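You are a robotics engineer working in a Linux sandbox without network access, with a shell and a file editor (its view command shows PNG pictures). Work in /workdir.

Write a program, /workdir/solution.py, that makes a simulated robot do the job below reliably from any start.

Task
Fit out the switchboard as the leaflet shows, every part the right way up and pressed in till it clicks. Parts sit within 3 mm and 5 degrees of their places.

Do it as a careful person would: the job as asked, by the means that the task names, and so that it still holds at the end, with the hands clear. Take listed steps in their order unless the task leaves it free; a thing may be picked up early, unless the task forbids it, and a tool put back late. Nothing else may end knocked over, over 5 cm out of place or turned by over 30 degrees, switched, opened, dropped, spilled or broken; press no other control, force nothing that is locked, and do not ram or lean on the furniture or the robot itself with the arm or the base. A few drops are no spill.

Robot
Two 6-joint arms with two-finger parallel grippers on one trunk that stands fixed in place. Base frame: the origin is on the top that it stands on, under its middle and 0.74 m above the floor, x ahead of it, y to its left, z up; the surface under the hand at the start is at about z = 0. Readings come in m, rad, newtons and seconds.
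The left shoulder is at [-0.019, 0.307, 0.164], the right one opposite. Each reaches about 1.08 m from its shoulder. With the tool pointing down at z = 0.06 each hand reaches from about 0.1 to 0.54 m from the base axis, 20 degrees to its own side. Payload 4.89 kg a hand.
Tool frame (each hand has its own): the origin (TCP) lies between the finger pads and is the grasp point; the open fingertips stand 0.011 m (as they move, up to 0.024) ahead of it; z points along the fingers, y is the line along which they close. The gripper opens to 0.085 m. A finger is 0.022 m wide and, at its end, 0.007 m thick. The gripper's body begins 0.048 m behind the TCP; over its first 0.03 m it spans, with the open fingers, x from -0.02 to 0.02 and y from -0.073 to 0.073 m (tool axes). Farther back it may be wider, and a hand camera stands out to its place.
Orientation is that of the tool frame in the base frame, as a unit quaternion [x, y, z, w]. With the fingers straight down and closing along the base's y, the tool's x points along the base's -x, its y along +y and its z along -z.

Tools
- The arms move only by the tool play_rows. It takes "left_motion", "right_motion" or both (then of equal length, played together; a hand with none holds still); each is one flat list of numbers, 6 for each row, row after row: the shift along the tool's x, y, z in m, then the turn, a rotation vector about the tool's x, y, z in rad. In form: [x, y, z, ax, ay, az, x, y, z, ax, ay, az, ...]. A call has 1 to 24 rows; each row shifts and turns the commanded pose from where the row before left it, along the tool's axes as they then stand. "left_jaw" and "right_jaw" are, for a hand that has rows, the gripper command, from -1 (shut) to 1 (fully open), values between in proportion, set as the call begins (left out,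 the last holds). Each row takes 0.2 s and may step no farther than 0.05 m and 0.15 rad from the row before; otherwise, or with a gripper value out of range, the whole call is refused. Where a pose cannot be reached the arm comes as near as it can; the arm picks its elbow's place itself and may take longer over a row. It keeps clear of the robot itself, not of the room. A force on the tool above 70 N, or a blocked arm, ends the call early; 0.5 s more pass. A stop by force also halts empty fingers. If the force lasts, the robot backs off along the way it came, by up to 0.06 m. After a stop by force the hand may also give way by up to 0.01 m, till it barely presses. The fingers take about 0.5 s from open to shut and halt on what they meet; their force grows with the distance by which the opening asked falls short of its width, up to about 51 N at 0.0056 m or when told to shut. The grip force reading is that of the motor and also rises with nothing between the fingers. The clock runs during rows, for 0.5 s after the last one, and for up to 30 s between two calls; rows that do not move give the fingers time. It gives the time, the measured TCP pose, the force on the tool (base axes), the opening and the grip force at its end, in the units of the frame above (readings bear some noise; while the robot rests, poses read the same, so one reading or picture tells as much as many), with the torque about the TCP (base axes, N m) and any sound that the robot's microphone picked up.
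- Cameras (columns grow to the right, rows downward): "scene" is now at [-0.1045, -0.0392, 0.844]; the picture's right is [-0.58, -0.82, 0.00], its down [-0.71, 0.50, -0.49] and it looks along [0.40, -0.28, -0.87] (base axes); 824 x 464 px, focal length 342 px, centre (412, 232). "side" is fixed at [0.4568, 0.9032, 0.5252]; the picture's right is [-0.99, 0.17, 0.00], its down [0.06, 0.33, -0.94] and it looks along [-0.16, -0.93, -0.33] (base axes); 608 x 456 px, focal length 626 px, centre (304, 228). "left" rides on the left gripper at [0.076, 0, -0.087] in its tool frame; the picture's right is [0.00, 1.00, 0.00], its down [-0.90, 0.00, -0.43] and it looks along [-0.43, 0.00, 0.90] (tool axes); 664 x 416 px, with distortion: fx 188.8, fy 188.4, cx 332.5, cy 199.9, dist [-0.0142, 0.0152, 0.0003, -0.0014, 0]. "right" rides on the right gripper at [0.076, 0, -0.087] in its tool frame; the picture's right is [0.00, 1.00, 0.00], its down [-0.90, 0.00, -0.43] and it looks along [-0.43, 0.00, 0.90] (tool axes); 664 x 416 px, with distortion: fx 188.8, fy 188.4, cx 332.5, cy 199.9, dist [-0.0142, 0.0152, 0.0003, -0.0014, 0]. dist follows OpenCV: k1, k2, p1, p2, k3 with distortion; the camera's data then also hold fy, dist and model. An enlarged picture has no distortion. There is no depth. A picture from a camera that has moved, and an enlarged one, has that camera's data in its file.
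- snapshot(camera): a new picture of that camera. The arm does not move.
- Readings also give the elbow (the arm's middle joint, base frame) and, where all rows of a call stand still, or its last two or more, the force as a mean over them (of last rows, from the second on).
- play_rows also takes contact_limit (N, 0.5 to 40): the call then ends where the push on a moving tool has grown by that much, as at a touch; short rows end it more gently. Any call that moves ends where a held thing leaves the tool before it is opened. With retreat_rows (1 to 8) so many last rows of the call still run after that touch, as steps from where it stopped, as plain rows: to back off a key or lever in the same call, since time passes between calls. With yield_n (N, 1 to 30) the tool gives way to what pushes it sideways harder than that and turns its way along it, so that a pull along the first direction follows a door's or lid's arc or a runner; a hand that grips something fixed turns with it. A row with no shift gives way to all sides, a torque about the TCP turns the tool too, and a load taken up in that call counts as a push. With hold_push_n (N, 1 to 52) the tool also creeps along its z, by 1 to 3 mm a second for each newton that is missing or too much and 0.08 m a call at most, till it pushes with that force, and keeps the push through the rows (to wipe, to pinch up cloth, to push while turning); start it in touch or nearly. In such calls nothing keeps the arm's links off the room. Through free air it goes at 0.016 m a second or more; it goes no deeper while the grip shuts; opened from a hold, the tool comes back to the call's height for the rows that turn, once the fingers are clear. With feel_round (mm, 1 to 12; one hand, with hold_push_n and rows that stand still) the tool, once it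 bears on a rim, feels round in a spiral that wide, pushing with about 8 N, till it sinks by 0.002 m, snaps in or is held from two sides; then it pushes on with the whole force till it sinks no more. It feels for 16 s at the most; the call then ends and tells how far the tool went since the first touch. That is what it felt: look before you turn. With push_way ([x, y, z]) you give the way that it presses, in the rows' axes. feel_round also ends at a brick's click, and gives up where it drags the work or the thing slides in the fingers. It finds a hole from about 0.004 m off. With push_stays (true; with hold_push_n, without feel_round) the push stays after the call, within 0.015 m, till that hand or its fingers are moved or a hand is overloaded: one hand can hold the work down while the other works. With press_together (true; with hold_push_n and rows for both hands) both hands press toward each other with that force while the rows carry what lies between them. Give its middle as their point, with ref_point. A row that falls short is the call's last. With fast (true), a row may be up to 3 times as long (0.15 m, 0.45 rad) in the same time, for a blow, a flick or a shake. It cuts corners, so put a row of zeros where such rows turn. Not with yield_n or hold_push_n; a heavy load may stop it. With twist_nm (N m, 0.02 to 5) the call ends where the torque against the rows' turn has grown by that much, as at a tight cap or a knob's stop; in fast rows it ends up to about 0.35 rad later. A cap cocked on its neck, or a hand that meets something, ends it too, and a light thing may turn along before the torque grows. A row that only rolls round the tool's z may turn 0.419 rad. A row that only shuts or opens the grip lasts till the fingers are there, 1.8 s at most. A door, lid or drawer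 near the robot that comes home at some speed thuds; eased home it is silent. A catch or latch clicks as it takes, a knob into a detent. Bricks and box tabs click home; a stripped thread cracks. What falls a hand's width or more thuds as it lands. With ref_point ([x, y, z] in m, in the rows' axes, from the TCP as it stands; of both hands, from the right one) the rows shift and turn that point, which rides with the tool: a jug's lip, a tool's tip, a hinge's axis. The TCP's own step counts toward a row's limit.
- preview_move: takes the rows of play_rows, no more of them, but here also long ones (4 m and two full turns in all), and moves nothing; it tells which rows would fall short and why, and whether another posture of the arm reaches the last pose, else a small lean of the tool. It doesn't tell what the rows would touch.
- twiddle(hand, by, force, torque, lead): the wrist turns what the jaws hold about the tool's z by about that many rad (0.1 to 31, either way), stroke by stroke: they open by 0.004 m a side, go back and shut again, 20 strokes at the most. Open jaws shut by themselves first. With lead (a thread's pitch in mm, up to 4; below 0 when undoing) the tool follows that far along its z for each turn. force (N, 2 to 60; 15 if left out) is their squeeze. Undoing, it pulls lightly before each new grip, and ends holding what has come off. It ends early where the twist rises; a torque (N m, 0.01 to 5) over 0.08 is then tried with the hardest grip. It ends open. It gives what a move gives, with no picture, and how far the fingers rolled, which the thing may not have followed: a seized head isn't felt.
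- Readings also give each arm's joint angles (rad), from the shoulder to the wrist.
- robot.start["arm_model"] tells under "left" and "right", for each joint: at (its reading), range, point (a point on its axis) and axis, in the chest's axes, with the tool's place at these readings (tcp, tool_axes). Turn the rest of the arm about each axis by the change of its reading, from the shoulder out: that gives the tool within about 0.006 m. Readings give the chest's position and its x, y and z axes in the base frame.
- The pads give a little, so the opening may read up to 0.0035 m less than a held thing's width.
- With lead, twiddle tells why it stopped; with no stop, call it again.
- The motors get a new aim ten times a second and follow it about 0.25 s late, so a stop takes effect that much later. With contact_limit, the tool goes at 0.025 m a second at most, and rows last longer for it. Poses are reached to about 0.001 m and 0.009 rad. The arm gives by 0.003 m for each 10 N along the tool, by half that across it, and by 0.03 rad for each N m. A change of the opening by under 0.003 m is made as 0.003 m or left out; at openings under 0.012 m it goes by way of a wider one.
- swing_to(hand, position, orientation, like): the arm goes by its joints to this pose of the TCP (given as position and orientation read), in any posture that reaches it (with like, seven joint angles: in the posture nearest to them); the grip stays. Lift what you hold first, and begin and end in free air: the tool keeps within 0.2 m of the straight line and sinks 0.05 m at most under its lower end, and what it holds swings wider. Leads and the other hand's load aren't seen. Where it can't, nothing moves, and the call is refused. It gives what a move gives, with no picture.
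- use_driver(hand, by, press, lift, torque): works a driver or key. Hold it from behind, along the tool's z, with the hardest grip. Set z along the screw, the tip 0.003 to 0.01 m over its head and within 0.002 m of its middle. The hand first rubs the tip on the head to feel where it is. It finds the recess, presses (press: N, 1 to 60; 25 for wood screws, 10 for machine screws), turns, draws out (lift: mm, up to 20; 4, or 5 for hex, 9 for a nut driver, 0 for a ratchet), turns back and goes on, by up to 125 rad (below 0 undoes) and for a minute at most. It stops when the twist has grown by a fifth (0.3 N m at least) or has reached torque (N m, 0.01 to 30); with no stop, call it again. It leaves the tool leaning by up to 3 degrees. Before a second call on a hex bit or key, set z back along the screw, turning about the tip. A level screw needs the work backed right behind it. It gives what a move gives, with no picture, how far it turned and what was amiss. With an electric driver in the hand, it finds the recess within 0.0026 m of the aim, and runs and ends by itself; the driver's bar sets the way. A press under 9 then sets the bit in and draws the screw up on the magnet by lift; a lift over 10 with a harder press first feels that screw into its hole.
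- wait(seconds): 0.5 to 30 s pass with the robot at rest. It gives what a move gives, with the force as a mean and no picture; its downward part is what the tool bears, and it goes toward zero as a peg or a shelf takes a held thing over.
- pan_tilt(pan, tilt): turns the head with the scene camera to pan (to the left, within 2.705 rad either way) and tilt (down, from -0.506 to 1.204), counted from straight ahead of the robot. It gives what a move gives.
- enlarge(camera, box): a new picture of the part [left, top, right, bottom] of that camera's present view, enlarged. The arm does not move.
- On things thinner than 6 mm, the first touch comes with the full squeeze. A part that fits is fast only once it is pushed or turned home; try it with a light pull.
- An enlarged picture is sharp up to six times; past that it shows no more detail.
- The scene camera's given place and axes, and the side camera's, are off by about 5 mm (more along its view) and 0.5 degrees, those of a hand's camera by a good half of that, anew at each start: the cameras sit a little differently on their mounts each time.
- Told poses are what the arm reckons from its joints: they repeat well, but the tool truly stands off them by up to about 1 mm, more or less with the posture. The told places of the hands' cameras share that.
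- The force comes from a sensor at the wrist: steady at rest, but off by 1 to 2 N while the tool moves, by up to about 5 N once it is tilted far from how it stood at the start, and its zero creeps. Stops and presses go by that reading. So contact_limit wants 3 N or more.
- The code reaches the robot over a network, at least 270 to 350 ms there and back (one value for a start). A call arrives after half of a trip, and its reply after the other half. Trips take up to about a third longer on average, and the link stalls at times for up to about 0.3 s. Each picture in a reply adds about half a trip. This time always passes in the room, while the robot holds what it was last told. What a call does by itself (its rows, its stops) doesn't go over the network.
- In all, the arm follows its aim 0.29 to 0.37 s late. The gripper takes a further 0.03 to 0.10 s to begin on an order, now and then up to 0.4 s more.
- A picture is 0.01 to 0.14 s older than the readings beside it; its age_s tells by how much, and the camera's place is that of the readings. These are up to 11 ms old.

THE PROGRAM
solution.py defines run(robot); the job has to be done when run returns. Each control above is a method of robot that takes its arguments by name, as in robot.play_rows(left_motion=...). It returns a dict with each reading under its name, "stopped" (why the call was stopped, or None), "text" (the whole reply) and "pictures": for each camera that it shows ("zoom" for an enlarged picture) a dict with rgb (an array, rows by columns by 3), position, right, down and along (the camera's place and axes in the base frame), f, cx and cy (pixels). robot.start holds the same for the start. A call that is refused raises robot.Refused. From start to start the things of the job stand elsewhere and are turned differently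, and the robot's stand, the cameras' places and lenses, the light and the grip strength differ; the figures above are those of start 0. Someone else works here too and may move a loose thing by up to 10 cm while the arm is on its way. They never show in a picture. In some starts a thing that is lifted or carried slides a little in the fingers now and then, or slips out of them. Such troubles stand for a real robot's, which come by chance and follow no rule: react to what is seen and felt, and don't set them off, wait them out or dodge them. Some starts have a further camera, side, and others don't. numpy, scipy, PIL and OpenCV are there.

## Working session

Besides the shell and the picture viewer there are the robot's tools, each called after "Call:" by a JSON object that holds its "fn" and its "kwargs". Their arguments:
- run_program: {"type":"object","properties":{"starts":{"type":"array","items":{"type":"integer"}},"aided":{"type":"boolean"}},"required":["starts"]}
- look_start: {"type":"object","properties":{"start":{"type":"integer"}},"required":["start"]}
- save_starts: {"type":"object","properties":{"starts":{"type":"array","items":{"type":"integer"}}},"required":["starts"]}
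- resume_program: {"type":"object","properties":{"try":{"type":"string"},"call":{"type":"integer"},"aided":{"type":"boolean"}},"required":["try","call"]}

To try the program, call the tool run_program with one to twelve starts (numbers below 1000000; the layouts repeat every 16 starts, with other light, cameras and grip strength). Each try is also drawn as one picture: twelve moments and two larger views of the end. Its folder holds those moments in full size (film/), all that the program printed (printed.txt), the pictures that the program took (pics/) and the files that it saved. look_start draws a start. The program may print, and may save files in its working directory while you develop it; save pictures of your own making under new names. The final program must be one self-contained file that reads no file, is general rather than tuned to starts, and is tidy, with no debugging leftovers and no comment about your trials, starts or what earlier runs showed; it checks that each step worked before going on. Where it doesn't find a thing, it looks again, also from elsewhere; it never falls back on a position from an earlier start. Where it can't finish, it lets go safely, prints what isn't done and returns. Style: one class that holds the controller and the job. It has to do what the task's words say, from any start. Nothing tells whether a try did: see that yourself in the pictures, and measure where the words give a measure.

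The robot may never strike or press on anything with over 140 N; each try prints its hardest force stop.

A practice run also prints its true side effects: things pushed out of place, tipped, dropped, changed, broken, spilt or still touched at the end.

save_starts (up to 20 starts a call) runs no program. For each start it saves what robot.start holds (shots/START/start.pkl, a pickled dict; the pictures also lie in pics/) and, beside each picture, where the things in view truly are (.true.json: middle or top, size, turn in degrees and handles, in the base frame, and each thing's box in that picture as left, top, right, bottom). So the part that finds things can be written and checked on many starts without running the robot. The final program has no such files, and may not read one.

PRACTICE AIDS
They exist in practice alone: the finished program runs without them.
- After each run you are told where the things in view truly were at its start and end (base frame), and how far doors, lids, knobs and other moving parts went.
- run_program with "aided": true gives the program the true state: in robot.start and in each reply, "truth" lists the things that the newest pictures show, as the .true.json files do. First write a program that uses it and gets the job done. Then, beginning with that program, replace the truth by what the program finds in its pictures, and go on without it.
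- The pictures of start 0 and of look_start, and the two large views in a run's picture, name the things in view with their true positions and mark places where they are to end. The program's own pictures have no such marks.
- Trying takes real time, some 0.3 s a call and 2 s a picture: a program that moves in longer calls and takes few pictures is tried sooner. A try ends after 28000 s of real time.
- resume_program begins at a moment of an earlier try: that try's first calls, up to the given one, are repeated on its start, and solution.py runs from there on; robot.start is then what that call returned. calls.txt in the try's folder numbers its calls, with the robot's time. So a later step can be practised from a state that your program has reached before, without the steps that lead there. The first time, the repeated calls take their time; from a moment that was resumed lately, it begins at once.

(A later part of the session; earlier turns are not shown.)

```bash
cd /workdir/dev; cat paths.py
```

```text
# ------------------------------------------------------- the arm and its hand

ARM_BASE = np.array([0.06, -0.42])
CAMERA_TILT = np.radians(25.5)
TOLD_MOUNT = np.array([[0, -np.cos(CAMERA_TILT), -np.sin(CAMERA_TILT), 0.0765], [1, 0, 0, 0],
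                       [0, -np.sin(CAMERA_TILT), np.cos(CAMERA_TILT), -0.0874], [0, 0, 0, 1]])
FULL_OPENING = 0.085
FINGER_WIDTH = 0.022
CLEAR_RADIUS = 0.27
CAMERA_BOX = (0.04, -0.03, -0.125, 0.1, 0.03, -0.075)
WRIST_BOX = (-0.042, -0.042, -0.29, 0.042, 0.042, -0.14)
# Balls on the hand (middle, radius) that the robot keeps off the axes of its upper arm and its base.
HAND_BALLS = np.array([(0, 0, -0.097, 0.157), (0.071, 0, -0.108, 0.116), (0, 0.027, 0, 0.108), (0, -0.027, 0, 0.108)])


def pointing_down(position, heading, lean=0.0):
    """A tool pose with its camera toward the heading; a positive lean raises the camera."""
    return flat(*position, heading) @ rigid(turn=(np.pi, 0, 0)) @ rigid(turn=(0, lean, 0))


def raised(pose, height):
    return rigid((0, 0, height)) @ pose


def outward(pose, distance):
    """The pose shifted away from the arm's base."""
    return rigid(distance * unit(np.r_[pose[:2, 3] - ARM_BASE, 0])) @ pose


def tip_reach(opening):
    """How far ahead of the TCP the fingertips stand at this opening."""
    return 0.011 + 0.057 * (np.sqrt(1 - (opening / 0.114 - 0.103) ** 2) - 0.767)


def finger_boxes(opening):
    """The fingers and the gripper's body in the tool frame."""
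    gap, tip = opening / 2, tip_reach(opening)
    boxes = [(-0.04, -0.045, -0.14, 0.04, 0.045, -0.06), (-0.02, -0.072, -0.1, 0.02, 0.072, -0.05)]
    for side in (1, -1):
        for half, thick, front, back in ((0.011, 0.0075, 0, 0.018), (0.012, 0.015, 0.018, 0.041),
                                         (0.016, 0.031, 0.041, 0.075)):
            near, far = sorted((side * gap, side * (gap + thick)))
            boxes.append((-half, near, tip - back, half, far, tip - front))
    return np.array(boxes)


def straight(start, end, stride=0.045, swing=0.14):
    """Poses along a straight move, without its start."""
    shift, turn = end[:3, 3] - start[:3, 3], twist(inverse(start) @ end)[3:]
    count = int(np.ceil(max(np.linalg.norm(shift) / stride, np.linalg.norm(turn) / swing, 1)))
    return [rigid(shift * share) @ start @ rigid(turn=turn * share) for share in np.arange(1, count + 1) / count]


def bearing(points):
    return np.arctan2(points[..., 1] - ARM_BASE[1], points[..., 0] - ARM_BASE[0])


def shoulder_angle(wrist):
    return bearing(wrist) - np.arcsin(min(1, 0.134 / np.linalg.norm(wrist[:2] - ARM_BASE)))


def attitude(pose):
    """A tool's lean, and its heading from its bearing, counted so that the last joint never wraps."""
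    axis = np.cross(-EZ, pose[:3, 2])
    lean = unit(axis) * np.arctan2(np.linalg.norm(axis), -pose[2, 2])
    wrist = pose[:3, 3] - 0.242 * pose[:3, 2]
    shoulder = shoulder_angle(wrist)
    heading = shoulder + (yaw_of(rigid(turn=-lean) @ pose) - shoulder) % (2 * np.pi)
    return np.r_[lean, heading - bearing(pose[:3, 3])]


def winding(start, end):
    """How far the hand turns about the vertical between two poses."""
    return abs(attitude(end)[3] + bearing(end[:3, 3]) - attitude(start)[3] - bearing(start[:3, 3]))


def detour(start, end, margin):
    """Poses from one pose to another that keep the arm a margin from folding up, without the start."""
    shares = np.linspace(0, 1, 200)[:, None]
    points = (1 - shares) * start[:3, 3] + shares * end[:3, 3]
    ring = ARM_BASE[0] + np.sqrt(np.maximum(CLEAR_RADIUS ** 2 - (points[:, 1] - ARM_BASE[1]) ** 2, 0))
    ramp = np.minimum(shares, 1 - shares)[:, 0] * np.linalg.norm(end[:2, 3] - start[:2, 3])
    points[:, 0] += np.clip(ring - points[:, 0], 0, 2 * ramp)
    angles = (1 - shares) * attitude(start) + shares * attitude(end)
    angles[:, 3] += bearing(points)
    steps = np.maximum(np.linalg.norm(np.diff(points, axis=0), axis=1) / 0.044,
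                       np.linalg.norm(np.diff(angles, axis=0), axis=1) / 0.135)
    covered = np.r_[0, np.cumsum(steps + 1e-9)]
    marks = np.linspace(0, covered[-1], int(covered[-1]) + 2)[1:]
    states = np.array([np.interp(marks, covered, column) for column in np.c_[points, angles].T]).T
    poses = [rigid(state[:3], state[3:6]) @ pointing_down((0, 0, 0), state[6]) for state in states]
    for index in range(len(poses) - 1):
        for _ in range(int(2 * margin / 0.005) + 4):
            if arm_margin(poses[index]) > margin:
                break
            poses[index] = outward(poses[index], 0.005)
    return [pose for before, after in zip([start] + poses, poses) for pose in straight(before, after, 0.049, 0.149)]


def route(start, end, height, margin):
    """Poses that rise to a height, cross over and come down on the end pose."""
    up, over = (raised(pose, max(0, height - pose[2, 3])) for pose in (start, end))
    return ((straight(start, up) if up[2, 3] > start[2, 3] else []) + detour(up, over, margin)
            + (straight(over, end) if over[2, 3] > end[2, 3] else []))


def rows_between(poses):
    return [float(number) for before, after in zip(poses, poses[1:]) for number in twist(inverse(before) @ after)]


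def arm_margin(pose):
    """How far the arm is, at this tool pose, from folding up, from the table or from its wrist's end stop."""
    shoulder = np.r_[ARM_BASE, 0.163]
    wrist = pose[:3, 3] - 0.242 * pose[:3, 2]
    out, side = flat(0, 0, 0, shoulder_angle(wrist))[:3, :2].T
    link = unit(np.cross(pose[:3, 2], side))
    forearm_end = wrist - 0.1 * link - shoulder
    span = np.hypot(forearm_end @ out, forearm_end[2])
    slant = np.arctan2(forearm_end @ out, forearm_end[2]) - np.arccos(min(1, (0.027 + span ** 2) / (0.85 * span)))
    upper_arm = np.sin(slant) * out + np.cos(slant) * EZ
    balls = apply(pose, HAND_BALLS[:, :3]) - shoulder
    gaps = [np.linalg.norm(points - np.outer(np.maximum(points @ axis, 0), axis), axis=1) - HAND_BALLS[:, 3]
            for points, axis in ((balls - 0.134 * side, upper_arm), (balls, -EZ))]
    return min(span - 0.154, np.min(gaps), forearm_end[2] + shoulder[2] - 0.11,
               0.2 * (3.05 - np.arccos(np.clip(-pose[:3, 0] @ link, -1, 1))))


def column_margin(pose):
    """The arm's least margin on the way down to a pose."""
    return min(arm_margin(raised(pose, lift)) for lift in np.linspace(0, max(0.125 - pose[2, 3], 0.03), 4))


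def hand_points(opening):
    """Points all through the fingers, the gripper and its camera, in the tool frame."""
    clouds = []
    for box in np.vstack([finger_boxes(opening), CAMERA_BOX, WRIST_BOX]):
        step = 3 * MM if box[5] > 0 else 12 * MM if box[5] > -0.1 else 30 * MM
        axes = [np.linspace(low, high, int((high - low) / step) + 2) for low, high in box.reshape(2, 3).T]
        clouds.append(np.stack(np.meshgrid(*axes), -1).reshape(-1, 3))
    return np.vstack(clouds)


def headroom(points, solids, margin):
    """How far points can sink before they meet the table or one of these level solids."""
    room = points[:, 2].min()
    for pose, boxes in solids:
        local = apply(inverse(pose), points)
        for box in boxes:
            over = ((local[:, :2] > box[:2] - margin) & (local[:, :2] < box[3:5] + margin)).all(1)
            room = min(room, local[over, 2].min(initial=np.inf) - box[5])
    return room


def bounds(thing):
    """The level block that holds a thing, however it lies."""
    along = thing.pose[:2, np.abs(thing.pose[2, :3]).argmin()]
    level = flat(*thing.pose[:2, 3], 0, np.arctan2(along[1], along[0]))
    corners = surroundings(KINDS[thing.name], inverse(level) @ thing.pose, 0)
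    return level, np.r_[corners.min(0), corners.max(0)][None]


def standing(pose):
    return pose[2, 2] > 0.99


def resting_ways(thing):
    """Poses on the table to put a part down in, the best first: upright, or else on one of its sides."""
    kind = KINDS[thing.name]
    turns = [np.zeros(3)] if kind.family != 'plug' else []
    if not standing(thing.pose):
        turns += [sign * np.pi / 2 * axis for axis in ((EX, EY) if kind.family == 'plug' else (EY, EX)) for sign in (1, -1)]
    for turn in turns:
        corners = surroundings(kind, rigid(turn=turn), 0)
        yield rigid(-np.r_[corners.mean(0)[:2], corners[:, 2].min()], turn)


def slant(tool):
    """What speaks against a leaning hand, twice as much where its camera is on the low side."""
    return (np.degrees(np.arccos(np.clip(-tool[2, 2], -1, 1))) / 20) ** 2 * (2 if tool[2, 0] < 0 else 1)


def make_grip(point, heading, lean, width, beyond=0, cost=0):
    """A way to hold a part: the tool's pose in its frame, with the fingertips so far beyond a point (mm)."""
    point = np.array(point) * MM
    pose = pointing_down(point, np.radians(heading), np.radians(lean))
    pose = pose @ rigid((0, 0, beyond * MM - tip_reach(width * MM)))
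    return Record(pose=pose, point=point, across=pose[:3, 1], width=width * MM, opening=(width + 9) * MM, cost=cost,
                  label=(heading, lean, *point[:2] / MM))


def altered(grip, **changes):
    return Record(**{**vars(grip), **changes})


def askew(grip, up, skew, roll):
    """A hold at a slant (degrees) to the part's sides, good enough to shift it."""
    turn = np.radians(skew * up + roll * np.cross(up, grip.across))
    return altered(grip, pose=rigid(grip.point, turn) @ rigid(-grip.point) @ grip.pose,
                   label=(*grip.label, skew, roll),
                   opening=grip.opening + 0.4 * MM * (abs(skew) + abs(roll)), cost=grip.cost + abs(skew) / 6 + abs(roll) / 3)


def grip_point(kind):
    """Where a knob or a plug is held (mm): the one by its middle, the other near the top of its case."""
    return 0, 0, 8 if kind.family == 'knob' else 0.85 * kind.marks[0].corners[0, 2] / MM - 4.5


def grips_for(name):
    kind = KINDS[name]
    width, length, _ = kind.size / MM
    leans = (0, 8, 16, 24, 32, 40, 48, 56, -8, -16, -24)
    if kind.family == 'module':
        return [grip for lean in leans for way in (0, 180) for grip in (
            make_grip((max(0, 14 - width / 2), 0, 26), way, lean, length, 8),
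            make_grip((0, 0, 26), way + 90, lean, width, 2.5, cost=1.5),
            make_grip((0, -12, 26), way + 90, lean, width, 2.5, cost=4))]
    if name == 'grid frame':
        return [make_grip((0, 25, 12), way, lean, UNIT + 1.5, 8) for lean in (0, 8, -8) for way in (90, 270)]
    if name == 'cover plate':
        return [make_grip((UNIT, 0, 9), way, lean, 14, 5 - abs(lean) / 8) for lean in (0, 8, 16, -8) for way in (0, 180)]
    if kind.family == 'knob':
        return [make_grip(grip_point(kind), way, lean, width, 4) for lean in (0, 8, 16) for way in range(0, 360, 45)]
    return [make_grip(grip_point(kind), way + turn, lean, span, 4)
            for lean in leans for way in (0, 180) for turn, span in ((0, length), (90, width))]


def grips_all_round(name):
    """Ways to hold a small part from any side; a module from below by its body, or else from face to back."""
    kind = KINDS[name]
    width, length, height = kind.size / MM
    for lean in range(-176, 177, 8):
        for way in range(0, 360, 45 if kind.family == 'knob' else 90):
            span = width if way % 180 else length
            if kind.family != 'module':
                yield make_grip(grip_point(kind), way, lean, span, 4)
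            elif abs(lean) < 100:
                yield make_grip((0, 0, 26), way, lean, span, 5)
            else:
                yield make_grip((0, 0, 9), way, lean, span - (1.9 if way % 180 else 7), 4)
        for side in (1, -1) * (kind.family == 'module'):
            grip, turn = make_grip((0, 0, 0), 0, lean, height, 4, 2), rigid(kind.size * EZ / 2, side * np.pi / 2 * EX)
            yield altered(grip, pose=turn @ grip.pose, point=turn[:3, 3], across=EZ)


def box_corners(low, high):
    return np.stack(np.meshgrid(*zip(low, high)), -1).reshape(-1, 3)


def surroundings(kind, pose, margin):
    """The corners of a part's bounds, grown sideways by a margin."""
    half = kind.size[:2] / 2 + margin
    return apply(pose, box_corners((*-half, -PIN_LENGTH * MM * (kind.family == 'plug')), (*half, kind.size[2])))


def solve_mount(views, box):
    """Fit the hand camera's true place on the tool, and the box's pose, to views of the box."""
    kind = KINDS['box']
    spread = np.r_[[3 * MM] * 3, [0.008] * 3, 0.02, 0.02, 0.5 * MM, 0.05, [0.35 * MM] * 3 * len(views)]

    def arrange(state):
        for view, slack in zip(views, state[10:].reshape(-1, 3)):
            view.pose = rigid(slack) @ view.tool @ TOLD_MOUNT @ rigid(state[:3], state[3:6])
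        return box @ flat(*state[6:10])

    def residuals(state):
        pose = arrange(state)
        return np.concatenate([state / spread] + [
            edge_errors(view, seen, pose) * seen.scale * np.sqrt(seen.weight) for view, seen in matches])

    state = np.zeros(len(spread))
    moves = move_grid((SHIFT_X, 9 * MM, 0.75 * MM), (SHIFT_Y, 9 * MM, 0.75 * MM), (SHIFT_Z, 6 * MM, 1.5 * MM),
                      (TURN_Z, 0.024, 0.008))
    poses = [search_pose(view, kind, box, (), moves) for view in views]
    for reach in (1.5, 2.5, 1.2, 0.8):
        matches = [(view, match_edges(view, kind, pose, (), reach * MM)) for view, pose in zip(views, poses)]
        state = least_squares(residuals, state, loss='cauchy', f_scale=0.7, x_scale=spread).x
        poses = [arrange(state)] * len(views)
    support = min(refine_pose([view], kind, poses[0], [1e-5] * 6, reaches=(0.8,)).support for view in views)
    return Record(mount=TOLD_MOUNT @ rigid(state[:3], state[3:6]), box=poses[0], support=support)


def in_hand(view):
    """A view as it stands in the tool's frame."""
    back = inverse(view.tool)
    return Record(**{**vars(view), 'pose': back @ view.pose,
                     'solids': [(back @ pose, boxes) for pose, boxes in view.solids]})


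def fit_held(views, held, widely=False):
    """Fit a part's pose in the tool's frame near its last one or, after a slide, widely."""
    views, grip = [in_hand(view) for view in views], held.grip
    axes, pivot = grip.pose[:3, :3].T, apply(grip.pose, (0, 0, tip_reach(grip.width) - 4 * MM))
    closing = np.abs(axes[1]) > 0.7
    spread = np.r_[np.where(closing, 0.6 * MM, 1.5 * MM), np.where(closing, 0.03, 0.012)]
    near = refine_pose(views, held.kind, held.pose, spread)
    if not widely:
        return near
    step = MM / np.clip(held.kind.size[:2].max() / 2, 0.025, 0.06)
    moves = move_grid(*[(np.r_[axis, 0, 0, 0], extent, MM) for axis, extent in zip(axes, (5 * MM, 0, 6 * MM))],
                      *[(np.r_[np.cross(pivot, axis), axis], extent, step)
                        for axis, extent in zip(axes, (0.08, 0.16, 0.05))])
    fits = [refine_pose(views, held.kind, start, 2 * spread, reaches=(1.6, 1.2, 0.9, 0.6, 0.4, 0.35))
            for view in views for start in search_poses(view, held.kind, held.pose, (), moves, 0.5 * MM, 6)]
    wide = max(fits, key=lambda fit: fit.support)
    return wide if wide.support > near.support + 0.03 else near


def assembly(steps):
    """One edge model of the parts of these steps in their seats, or of the bare box."""
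    placed = [(step.kind, step.shift) for step in steps] or [(KINDS['box'], np.zeros(3))]
    return Record(edges=np.vstack([kind.edges + np.r_[shift, np.zeros(12)] for kind, shift in placed]),
                  inner=np.vstack([kind.inner + np.tile(shift, 2) for kind, shift in placed]))
```

```bash
cd /workdir/dev; cat parts.py; cat stray.py
```

```text
# --------------------------------------------------------------- the parts
# A part's frame has its origin under its middle, x along the rows and y toward its top.
# A paint is the log of brightness, of red over green and of blue over green, less the table's.

PAINTS = {
    'table': (0, 0, 0), 'white': (0.75, 0.14, 0.04), 'cream': (0.65, 0.16, -0.07),
    'grey': (0.33, 0.12, 0.09), 'slate': (0.07, 0.1, 0.11), 'dark': (-0.45, 0.12, 0.09),
    'black': (-1.0, 0.12, 0.09), 'red': (0.0, 1.0, 0.02),
    'yellow': (0.31, 0.29, -0.8), 'green': (-0.18, -0.9, -0.67), 'blue': (0.07, -0.28, 0.52),
    'orange': (0.12, 0.62, -1.0), 'pink': (0.2, 0.49, 0.12),
}
UNIT = 22.37
ROW_Y = 30
FRAME_TOP = 14
FACE_LOW, FACE_TOP = 22, 30
PIN_LENGTH = 16
KNOB_BORE = 3.3
NO_EDGES = np.zeros((0, 15))


def dot(paint, x, y, z, radius):
    edges = circle(x, y, z, radius)
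    return Record(paint=paint, corners=edges[:, :3], edges=edges)


def patch(paint, x, y, z, width, length, edges=None, **style):
    corners = np.array([(x + i * width / 2, y + j * length / 2, z)
                        for i, j in ((1, 1), (-1, 1), (-1, -1), (1, -1))]) * MM
    return Record(paint=paint, corners=corners,
                  edges=outline(x, y, width, length, z, **style) if edges is None else edges)


def lettering(paint, y, width):
    return patch(paint, 0, y, FACE_TOP, width, 2, NO_EDGES)


def make_kind(family, size, marks, edges=(), inner=(), turns=2, underside=()):
    """A kind of part. Its first mark is its face; turns is how many ways that outline fits."""
    edges, inner = np.vstack([mark.edges for mark in marks] + list(edges)), np.array(inner)
    return Record(family=family, size=np.array(size) * MM, marks=marks, turns=turns, inner=inner, edges=edges,
                  all_round=Record(edges=np.vstack([edges, *underside]), inner=inner))


def make_module(units, paint, marks, edges=(), inner=(), height=FACE_TOP):
    width = units * UNIT - 0.6
    body = width - 1.9
    edges = [*edges, outline(0, 0, width, 45, FACE_LOW, -1, radius=0.6),
             uprights(0, 0, width, 45, FACE_LOW + 1, FACE_TOP - 1, 0.6),
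             uprights(0, 0, body, 38, 3.5, FACE_LOW - 1), outline(0, 0, body, 38, 3, -1)]
    inner = [*inner, block(0, 0, width, 45, FACE_LOW, FACE_TOP), block(0, 0, body, 38, 3, FACE_LOW)]
    face = patch(paint, 0, 0, FACE_TOP, width, 45, radius=0.6, contrast=paint == 'dark')
    return make_kind('module', (width, 45, height), [face, *marks], edges, inner, 2 * units,
                     [outline(0, 0, body - 2.6, 35.4, 0, -1)])


def make_switch(paint, bar):
    paddle = [edge((side * 9.05, -19, 33.8), (side * 9.05, 19, 31.3), EZ, side * EX) for side in (1, -1)]
    paddle.append(edge((-9, -19, 33.8), (9, -19, 33.8), EZ, -EY))
    return make_module(1, paint, [patch(bar, 0, 12.85, 31.7, 10, 3.6, corner=0.3, step=1)], paddle,
                       [block(0, y, 18.1, 9.5, FACE_TOP, 32.5 - y / 15) for y in (-14.25, -4.75, 4.75, 14.25)], 33.8)


def make_regulator(paint, dots, word):
    angles = np.radians(205 - 46 * np.arange(6))
    marks = [dot(dots, 17.25 * np.cos(angle), 17.25 * np.sin(angle), FACE_TOP, 1.2 + 0.25 * index)
             for index, angle in enumerate(angles)]
    return make_module(2, paint, [*marks, lettering('slate', -18.5, word)],
                       [circle(0, 0, 38.6, 2.9)], [block(0, 0, 5, 5, FACE_TOP, 39)], 40)


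def make_socket(paint):
    return make_module(2, paint, [dot('dark', 0, 13, FACE_TOP, 3.7)] + [
        mark for side in (1, -1)
        for mark in (dot('dark', side * 8.2, 3, FACE_TOP, 2.35), dot('black', side * 9.5, -7, FACE_TOP, 2.9))])


def make_knob(paint, radius):
    return make_kind('knob', (2 * radius, 2 * radius, 16), [dot(paint, 0, 0, 14, radius)],
                     [circle(0, 0, 16, radius - 2), flanks(0, 0, 1, 13, radius), circle(0, 0, 0, radius, -1)],
                     [block(0, 0, 1.4 * radius, 1.4 * radius, 0, 14)], 1, [circle(0, 0, 0, KNOB_BORE, -1)])


def make_plug(paint, width, length, high, marks, edges=(), inner=(), height=None):
    return make_kind('plug', (width, length, height or high),
                     [patch(paint, 0, 0, high, width, length, radius=4.3, corner=4.3, contrast=paint == 'dark'), *marks],
                     [uprights(0, 0, width, length, 4.3, high - 4.3, 4.3),
                      outline(0, 0, width, length, 0, -1, radius=4.3, corner=4.3), *edges],
                     [block(0, 0, width - 2.6, length - 2.6, 1.3, high - 1.3), *inner], 1,
                     [flanks(x, 0, 2 - PIN_LENGTH, -1, 2) for x in (-9.5, 9.5)])


def make_plate(paint, width, length, high, thick, windows, rail, marks=()):
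    face = patch(paint, 0, 0, high, width, length, radius=0.5, corner=7, step=4)
    holes = [patch('table', x, y, high, wide, long, inward=True, step=4) for x, y, wide, long in windows]
    far, end = windows[0][1] + windows[0][3] / 2, max(x + wide / 2 for x, _, wide, _ in windows)
    bars = [(0, 0, width, rail)]
    for side in (1, -1):
        bars += [(0, side * (far + length / 2) / 2, width, length / 2 - far),
                 (side * (end + width / 2) / 2, 0, width / 2 - end, length)]
    lower = [outline(x, y, wide, long, high - thick, -1, inward=True, step=4) for x, y, wide, long in windows]
    return make_kind('plate', (width, length, high), [face, *holes, *marks], lower,
                     [block(*bar, high - thick, high) for bar in bars], 2 if marks else 1)


def make_box():
    rim = patch('white', 0, 0, BOX_RIM, 244.6, 144.5, radius=0.9, corner=7, step=4, contrast=-1)
    edges = [outline(0, 0, 244.6, 144.5, 8, -1, corner=7, step=4, contrast=-1)]
    walls = [wall for side in (1, -1) for wall in (block(side * 120, 0, 4, 144, 0, BOX_RIM - 0.4),
                                                   block(0, side * 70, 244, 4, 0, BOX_RIM - 0.4))]
    return make_kind('box', (244, 144, BOX_RIM), [rim], edges, walls, 1)


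def slots():
    """Each module of the leaflet, in its order, with its middle on the grid frame."""
    for y, row in ((ROW_Y, TOP_ROW), (-ROW_Y, BOTTOM_ROW)):
        left = -4.5 * UNIT
        for name in row:
            width = UNIT * round(KINDS[name].size[0] / MM / UNIT)
            yield name, left + width / 2, y
            left += width


def make_frame():
    windows = []
    for name, x, y in slots():
        half = KINDS[name].size[0] / MM / 2 - 0.45
        left, right = max(x - half, -99.6), min(x + half, 99.6)
        windows.append(((left + right) / 2, y, right - left, 39))
    arrow = Record(paint='yellow', edges=NO_EDGES,
                   corners=np.array([(-10, 54, FRAME_TOP), (10, 54, FRAME_TOP), (0, 66, FRAME_TOP)]) * MM)
    return make_plate('slate', 240, 140, FRAME_TOP, 4, windows, 21, [arrow])


BOX_RIM = 54.2
TOP_ROW = ('pilot lamp', 'rocker switch', 'rocker switch', 'rocker switch', 'bell push',
           'fan regulator', 'dimmer')
BOTTOM_ROW = ('power switch', 'white socket', 'rocker switch', 'rocker switch', 'charging port',
              'power switch', 'grey socket')
KINDS = {
    'box': make_box(),
    'cover plate': make_plate('cream', 252, 152, 12, 6, [(0, y, 201.8, 46) for y in (ROW_Y, -ROW_Y)], 14),
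    'rocker switch': make_switch('white', 'dark'),
    'power switch': make_switch('red', 'white'),
    'pilot lamp': make_module(1, 'white', [patch('green', 0, 7.5, 32.5, 15, 19, radius=1, corner=1),
                                           lettering('slate', -13, 16)],
                              inner=[block(0, 7.5, 14, 18, FACE_TOP, 32.3)], height=32.5),
    'bell push': make_module(1, 'yellow', [dot('dark', 0, -6, 31.8, 8.45), lettering('slate', 13, 15)], height=33),
    'charging port': make_module(1, 'dark', [patch('white', 0, 5.4, 30.3, 14.4, 7.4, step=1),
                                             patch('blue', 0, 5.4, 30.3, 12.1, 5.1, step=1),
                                             lettering('white', -12, 12)]),
    'fan regulator': make_regulator('white', 'blue', 12),
    'dimmer': make_regulator('grey', 'orange', 18),
    'white socket': make_socket('white'),
    'grey socket': make_socket('grey'),
    'blue knob': make_knob('blue', 13.85),
    'orange knob': make_knob('orange', 11.9),
    'night light': make_plug('pink', 36, 34, 18.8, [patch('white', 0, 0, 26, 27, 27, NO_EDGES)],
                             [dome(27.5, 15), flanks(0, 0, 20, 27, 15), circle(0, 0, 18.8, 15, -1)],
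                             [block(0, 0, *sides, 17, 33) for sides in ((21, 21), (27, 10), (10, 27))], 42.5),
    'phone adaptor': make_plug('dark', 35.6, 21.5, 42.3, [patch('white', 0, 0, 42.3, 13.4, 6, step=1),
                                                          patch('dark', 0, 0, 42.3, 11.4, 4, NO_EDGES)]),
}
KINDS['grid frame'] = make_frame()


def make_step(name, place, hover, catch, proud, within_grasp=0, squareness=(20, 20, 12), spot=None, straddle=0):
    """A part's seat in the box; the heights over it to aim from, to let go under and to press from; how square
    it has to hang (mrad); where to press it, and how wide to keep the fingers for that."""
    spot = (0, 0, KINDS[name].size[2] / MM) if spot is None else spot
    return Record(name=name, kind=KINDS[name], shift=np.array(place) * MM, hover=hover * MM, catch=catch * MM,
                  proud=proud * MM, within_grasp=within_grasp * MM, squareness=np.array(squareness) / 1000, spot=np.array(spot) * MM,
                  straddle=straddle * MM)


def leaflet():
    """The steps of the leaflet in their order."""
    steps = [make_step('grid frame', (0, 0, 44), 25, 12, 3, 0, (8, 5, 2.5))]
    faces = {}
    for name, x, y in slots():
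        faces[name] = np.array([x, y, 36 + FACE_TOP])
        style = dict(spot=(0, 0, FACE_TOP), straddle=16) if name in ('fan regulator', 'dimmer') else {}
        steps.append(make_step(name, (x, y, 36), 37, 16, 17, 6, **style))
    return steps + [
        make_step('cover plate', (0, 0, 52), 17, 13, 6, 6, (12, 8, 2.5), (0, 3.5, 12)),
        make_step('blue knob', faces['fan regulator'] + (0, 0, 1), 22, 5, 6, 0, (20, 20, 999)),
        make_step('orange knob', faces['dimmer'] + (0, 0, 1), 22, 5, 6, 0, (20, 20, 999)),
        make_step('phone adaptor', faces['grey socket'] + (0, -7, 0), 28, 12, 12),
        make_step('night light', faces['white socket'] + (0, -7, 0), 28, 12, 12, spot=(0, 0, 42.5))]


# ------------------------------------------------- finding a part that fell

BINS = 8
CELL = 2 * MM
LEAST_SHARE = 0.57


def direction_bins(normals):
    return np.rint(np.arctan2(normals[..., 1], normals[..., 0]) * BINS / np.pi).astype(int) % BINS


def aimed_view(view, point, half, pitch):
    """What a view shows round a point, as a camera aimed at that point would show it at this scale."""
    way, size = point - view.pose[:3, 3], int(half / pitch)
    right = unit(np.cross(view.pose[:3, 1], way))
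    pose = view.pose.copy()
    pose[:3, :3] = np.c_[right, np.cross(unit(way), right), unit(way)]
    grid = np.dstack(np.meshgrid(*[np.arange(-size, size + 1) * pitch] * 2))
    return Record(image=sample(view.image, project(view, point + grid @ pose[:3, :2].T)), pose=pose,
                  f=np.linalg.norm(way) / pitch, centre=np.array([size, size]), solids=view.solids)


def strange_edges(view, scene, width):
    """For each direction and pixel, how clearly an edge shows that nothing in the known scene accounts for."""
    across, down = (cv2.Sobel(view.image, cv2.CV_32F, *order) / 4 for order in ((1, 0), (0, 1)))
    slopes = np.array([np.linalg.norm(np.cos(angle) * across + np.sin(angle) * down, axis=-1)
                       for angle in np.pi * np.arange(BINS) / BINS])
    slopes *= 110 / (cv2.dilate(view.image.mean(-1), np.ones((9, 9))) + 30)
    edges = (np.tanh(np.maximum(slopes - 3, 0) / 10) * (slopes > 0.9 * slopes.max(0))).astype(np.float32)
    for model, pose in scene.models:
        seen = visible_edges(view, model, pose)
        strokes = np.rint(np.stack([seen.pixels - seen.stride, seen.pixels + seen.stride], 1)).astype(np.int32)
        for index in range(BINS):
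            cv2.polylines(edges[index], strokes[np.abs(wrap(direction_bins(seen.normal) - index, BINS)) < 2],
                          False, 0, width)
    ground = back_project(view, pixel_grid(view)[::3, ::3], 0)
    masked = hidden(ground.reshape(-1, 3), view.pose[:3, 3], scene.solids + view.solids, 3 * MM)
    return edges * (1 - cv2.resize(masked.reshape(ground.shape[:2]).astype(np.float32), edges.shape[:0:-1]))


def on_switchboard(box, points):
    return (np.abs(apply(inverse(box), points)[..., :2]) < KINDS['box'].size[:2] / 2).all(-1)


def odd_spots(views, scene, size):
    """The points of the work area round which the views show the most strange edges, the oddest first."""
    pitch = 5 * MM
    grid = np.dstack(np.meshgrid(*[np.arange(*bounds, pitch) for bounds in WORK_AREA.T], 0.015)).reshape(-1, 3)
    grid[:, 2] += BOX_RIM * MM * on_switchboard(scene.box, grid)
    total, count = np.zeros((2, len(grid)))
    for view in views:
        pixels, distance = project(view, grid), np.linalg.norm(grid - view.pose[:3, 3], axis=1)
        shown = ((pixels > 10) & (pixels < np.array(view.image.shape[1::-1]) - 10)).all(1)
        shown &= ~hidden(grid, view.pose[:3, 3], [(scene.box, KINDS['box'].inner), *view.solids])
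        scale = view.f / np.median(distance[shown]) if shown.any() else 1
        density = cv2.GaussianBlur(strange_edges(view, scene, int(3 * MM * scale) + 2).max(0), (0, 0), size / 3 * scale)
        total += shown * sample(density, pixels[None])[0]
        count += shown
    oddness, spots = total / (count + 0.5), []
    while len(spots) < 12:
        spots.append(Record(point=grid[oddness.argmax()], oddness=oddness.max()))
        oddness = oddness * (np.linalg.norm((grid - spots[-1].point)[:, :2], axis=1) > 0.035)
    return spots


def templates(kind, distance):
    """The part's edges as they look from this distance, for attitudes all round, on a grid of cells."""
    count, middle = 240, kind.size * EZ / 2
    heights, spins = 1 - (2 * np.arange(count) + 1) / count, 2.39996 * np.arange(count)
    camera = Record(pose=np.eye(4), f=distance / CELL, centre=np.array([50, 50]), solids=[], image=np.empty((100, 100)))
    rolls = np.array([flat(0, 0, 0, roll) for roll in np.radians(np.arange(0, 360, 12))])
    for height, spin in zip(heights, spins):
        pose = rigid((0, 0, distance), (0, np.arccos(height), 0)) @ rigid(-middle, (0, 0, spin))
        seen = visible_edges(camera, kind.all_round, pose)
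        pixels, normals = (vectors @ rolls[:, :2, :2].transpose(0, 2, 1)
                           for vectors in (seen.pixels - camera.centre, seen.normal))
        yield Record(poses=rolls @ pose, cells=np.rint(pixels).astype(int), bins=direction_bins(normals),
                     weights=(np.linalg.norm(seen.stride, axis=1) * np.sqrt(seen.trust)).astype(np.float32))


def scan(view, edges, kind, reach):
    """Poses near the middle of an aimed view in which a part would account for its strange edges, the best first."""
    distance = view.f * CELL / 4
    cells = np.array([cv2.dilate(layer, np.ones((7, 7)))[::4, ::4] for layer in edges]) - 0.35
    steps, middle = int(reach / CELL), len(cells[0]) // 2
    windows = np.lib.stride_tricks.sliding_window_view(cells, (2 * steps + 1,) * 2, (1, 2))
    windows = np.ascontiguousarray(windows).reshape(*windows.shape[:3], -1)
    found = []
    for template in templates(kind, distance):
        rows, columns = (np.clip(template.cells[..., axis] + middle - steps, 0, len(windows[0]) - 1) for axis in (1, 0))
        scores = template.weights @ windows[template.bins, rows, columns]
        roll, place = np.unravel_index(scores.argmax(), scores.shape)
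        shift = (np.array(divmod(place, 2 * steps + 1))[::-1] - steps) * CELL
        found.append((scores.max(), view.pose @ rigid((*shift, 0)) @ template.poses[roll]))
    return [pose for _, pose in sorted(found, key=lambda pair: -pair[0])]


def account(views, maps, kind, pose):
    """The share of a part's edges that lie on strange edges of the views, and the length that they account for."""
    hits = length = 0
    for view, edges in zip(views, maps):
        seen = visible_edges(view, kind.all_round, pose)
        weights = np.linalg.norm(seen.stride, axis=1) / seen.scale * np.sqrt(seen.trust)
        columns, rows = np.rint(seen.pixels).astype(int).T
        hits, length = hits + weights @ edges[direction_bins(seen.normal), rows, columns], length + weights.sum()
    return hits / max(length, MM), hits - 0.35 * length


def fit_fallen(views, scene, kind, point):
    """The pose, whichever way up, of a part that lies near a point in views from several sides."""
    views = [aimed_view(view, point, 0.06, CELL / 4) for view in views]
    maps = [strange_edges(view, scene, 5) for view in views]
    loose = [np.array([cv2.dilate(layer, np.ones((7, 7))) for layer in edges]) for edges in maps]
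    starts = []
    for view, edges in zip(views, maps):
        for pose in scan(view, edges, kind, 0.022)[:20]:
            ray = unit(apply(pose, kind.size * EZ / 2) - view.pose[:3, 3])
            along = [rigid(depth * ray) @ pose for depth in np.arange(-0.03, 0.031, 0.005)]
            starts.append(max(((account(views, loose, kind, pose)[1], pose) for pose in along), key=lambda pair: pair[0]))
    fits = []
    for _, pose in sorted(starts, key=lambda pair: -pair[0])[:16]:
        fit = refine_pose(views, kind.all_round, pose, [5 * MM] * 3 + [0.2] * 3, reaches=(3, 3, 2, 1.5, 1, 0.8))
        fit.share, fit.length = account(views, maps, kind, fit.pose)
        fits.append(fit)
    best = max(fits, key=lambda fit: fit.length)
    if kind.family == 'knob':
        over = rigid(kind.size * EZ, np.pi * EX)
        best.pose = best.pose @ over if best.pose[2, 2] < -0.7 else best.pose
        if best.pose[2, 2] > 0.7 and np.mean([shows_bore(view, kind, best.pose) for view in views]) >= 0.5:
            best.pose = best.pose @ over
        best.pose = best.pose @ flat(0, 0, 0, np.arctan2(best.pose[2, 1], best.pose[2, 0]))
    return best
```

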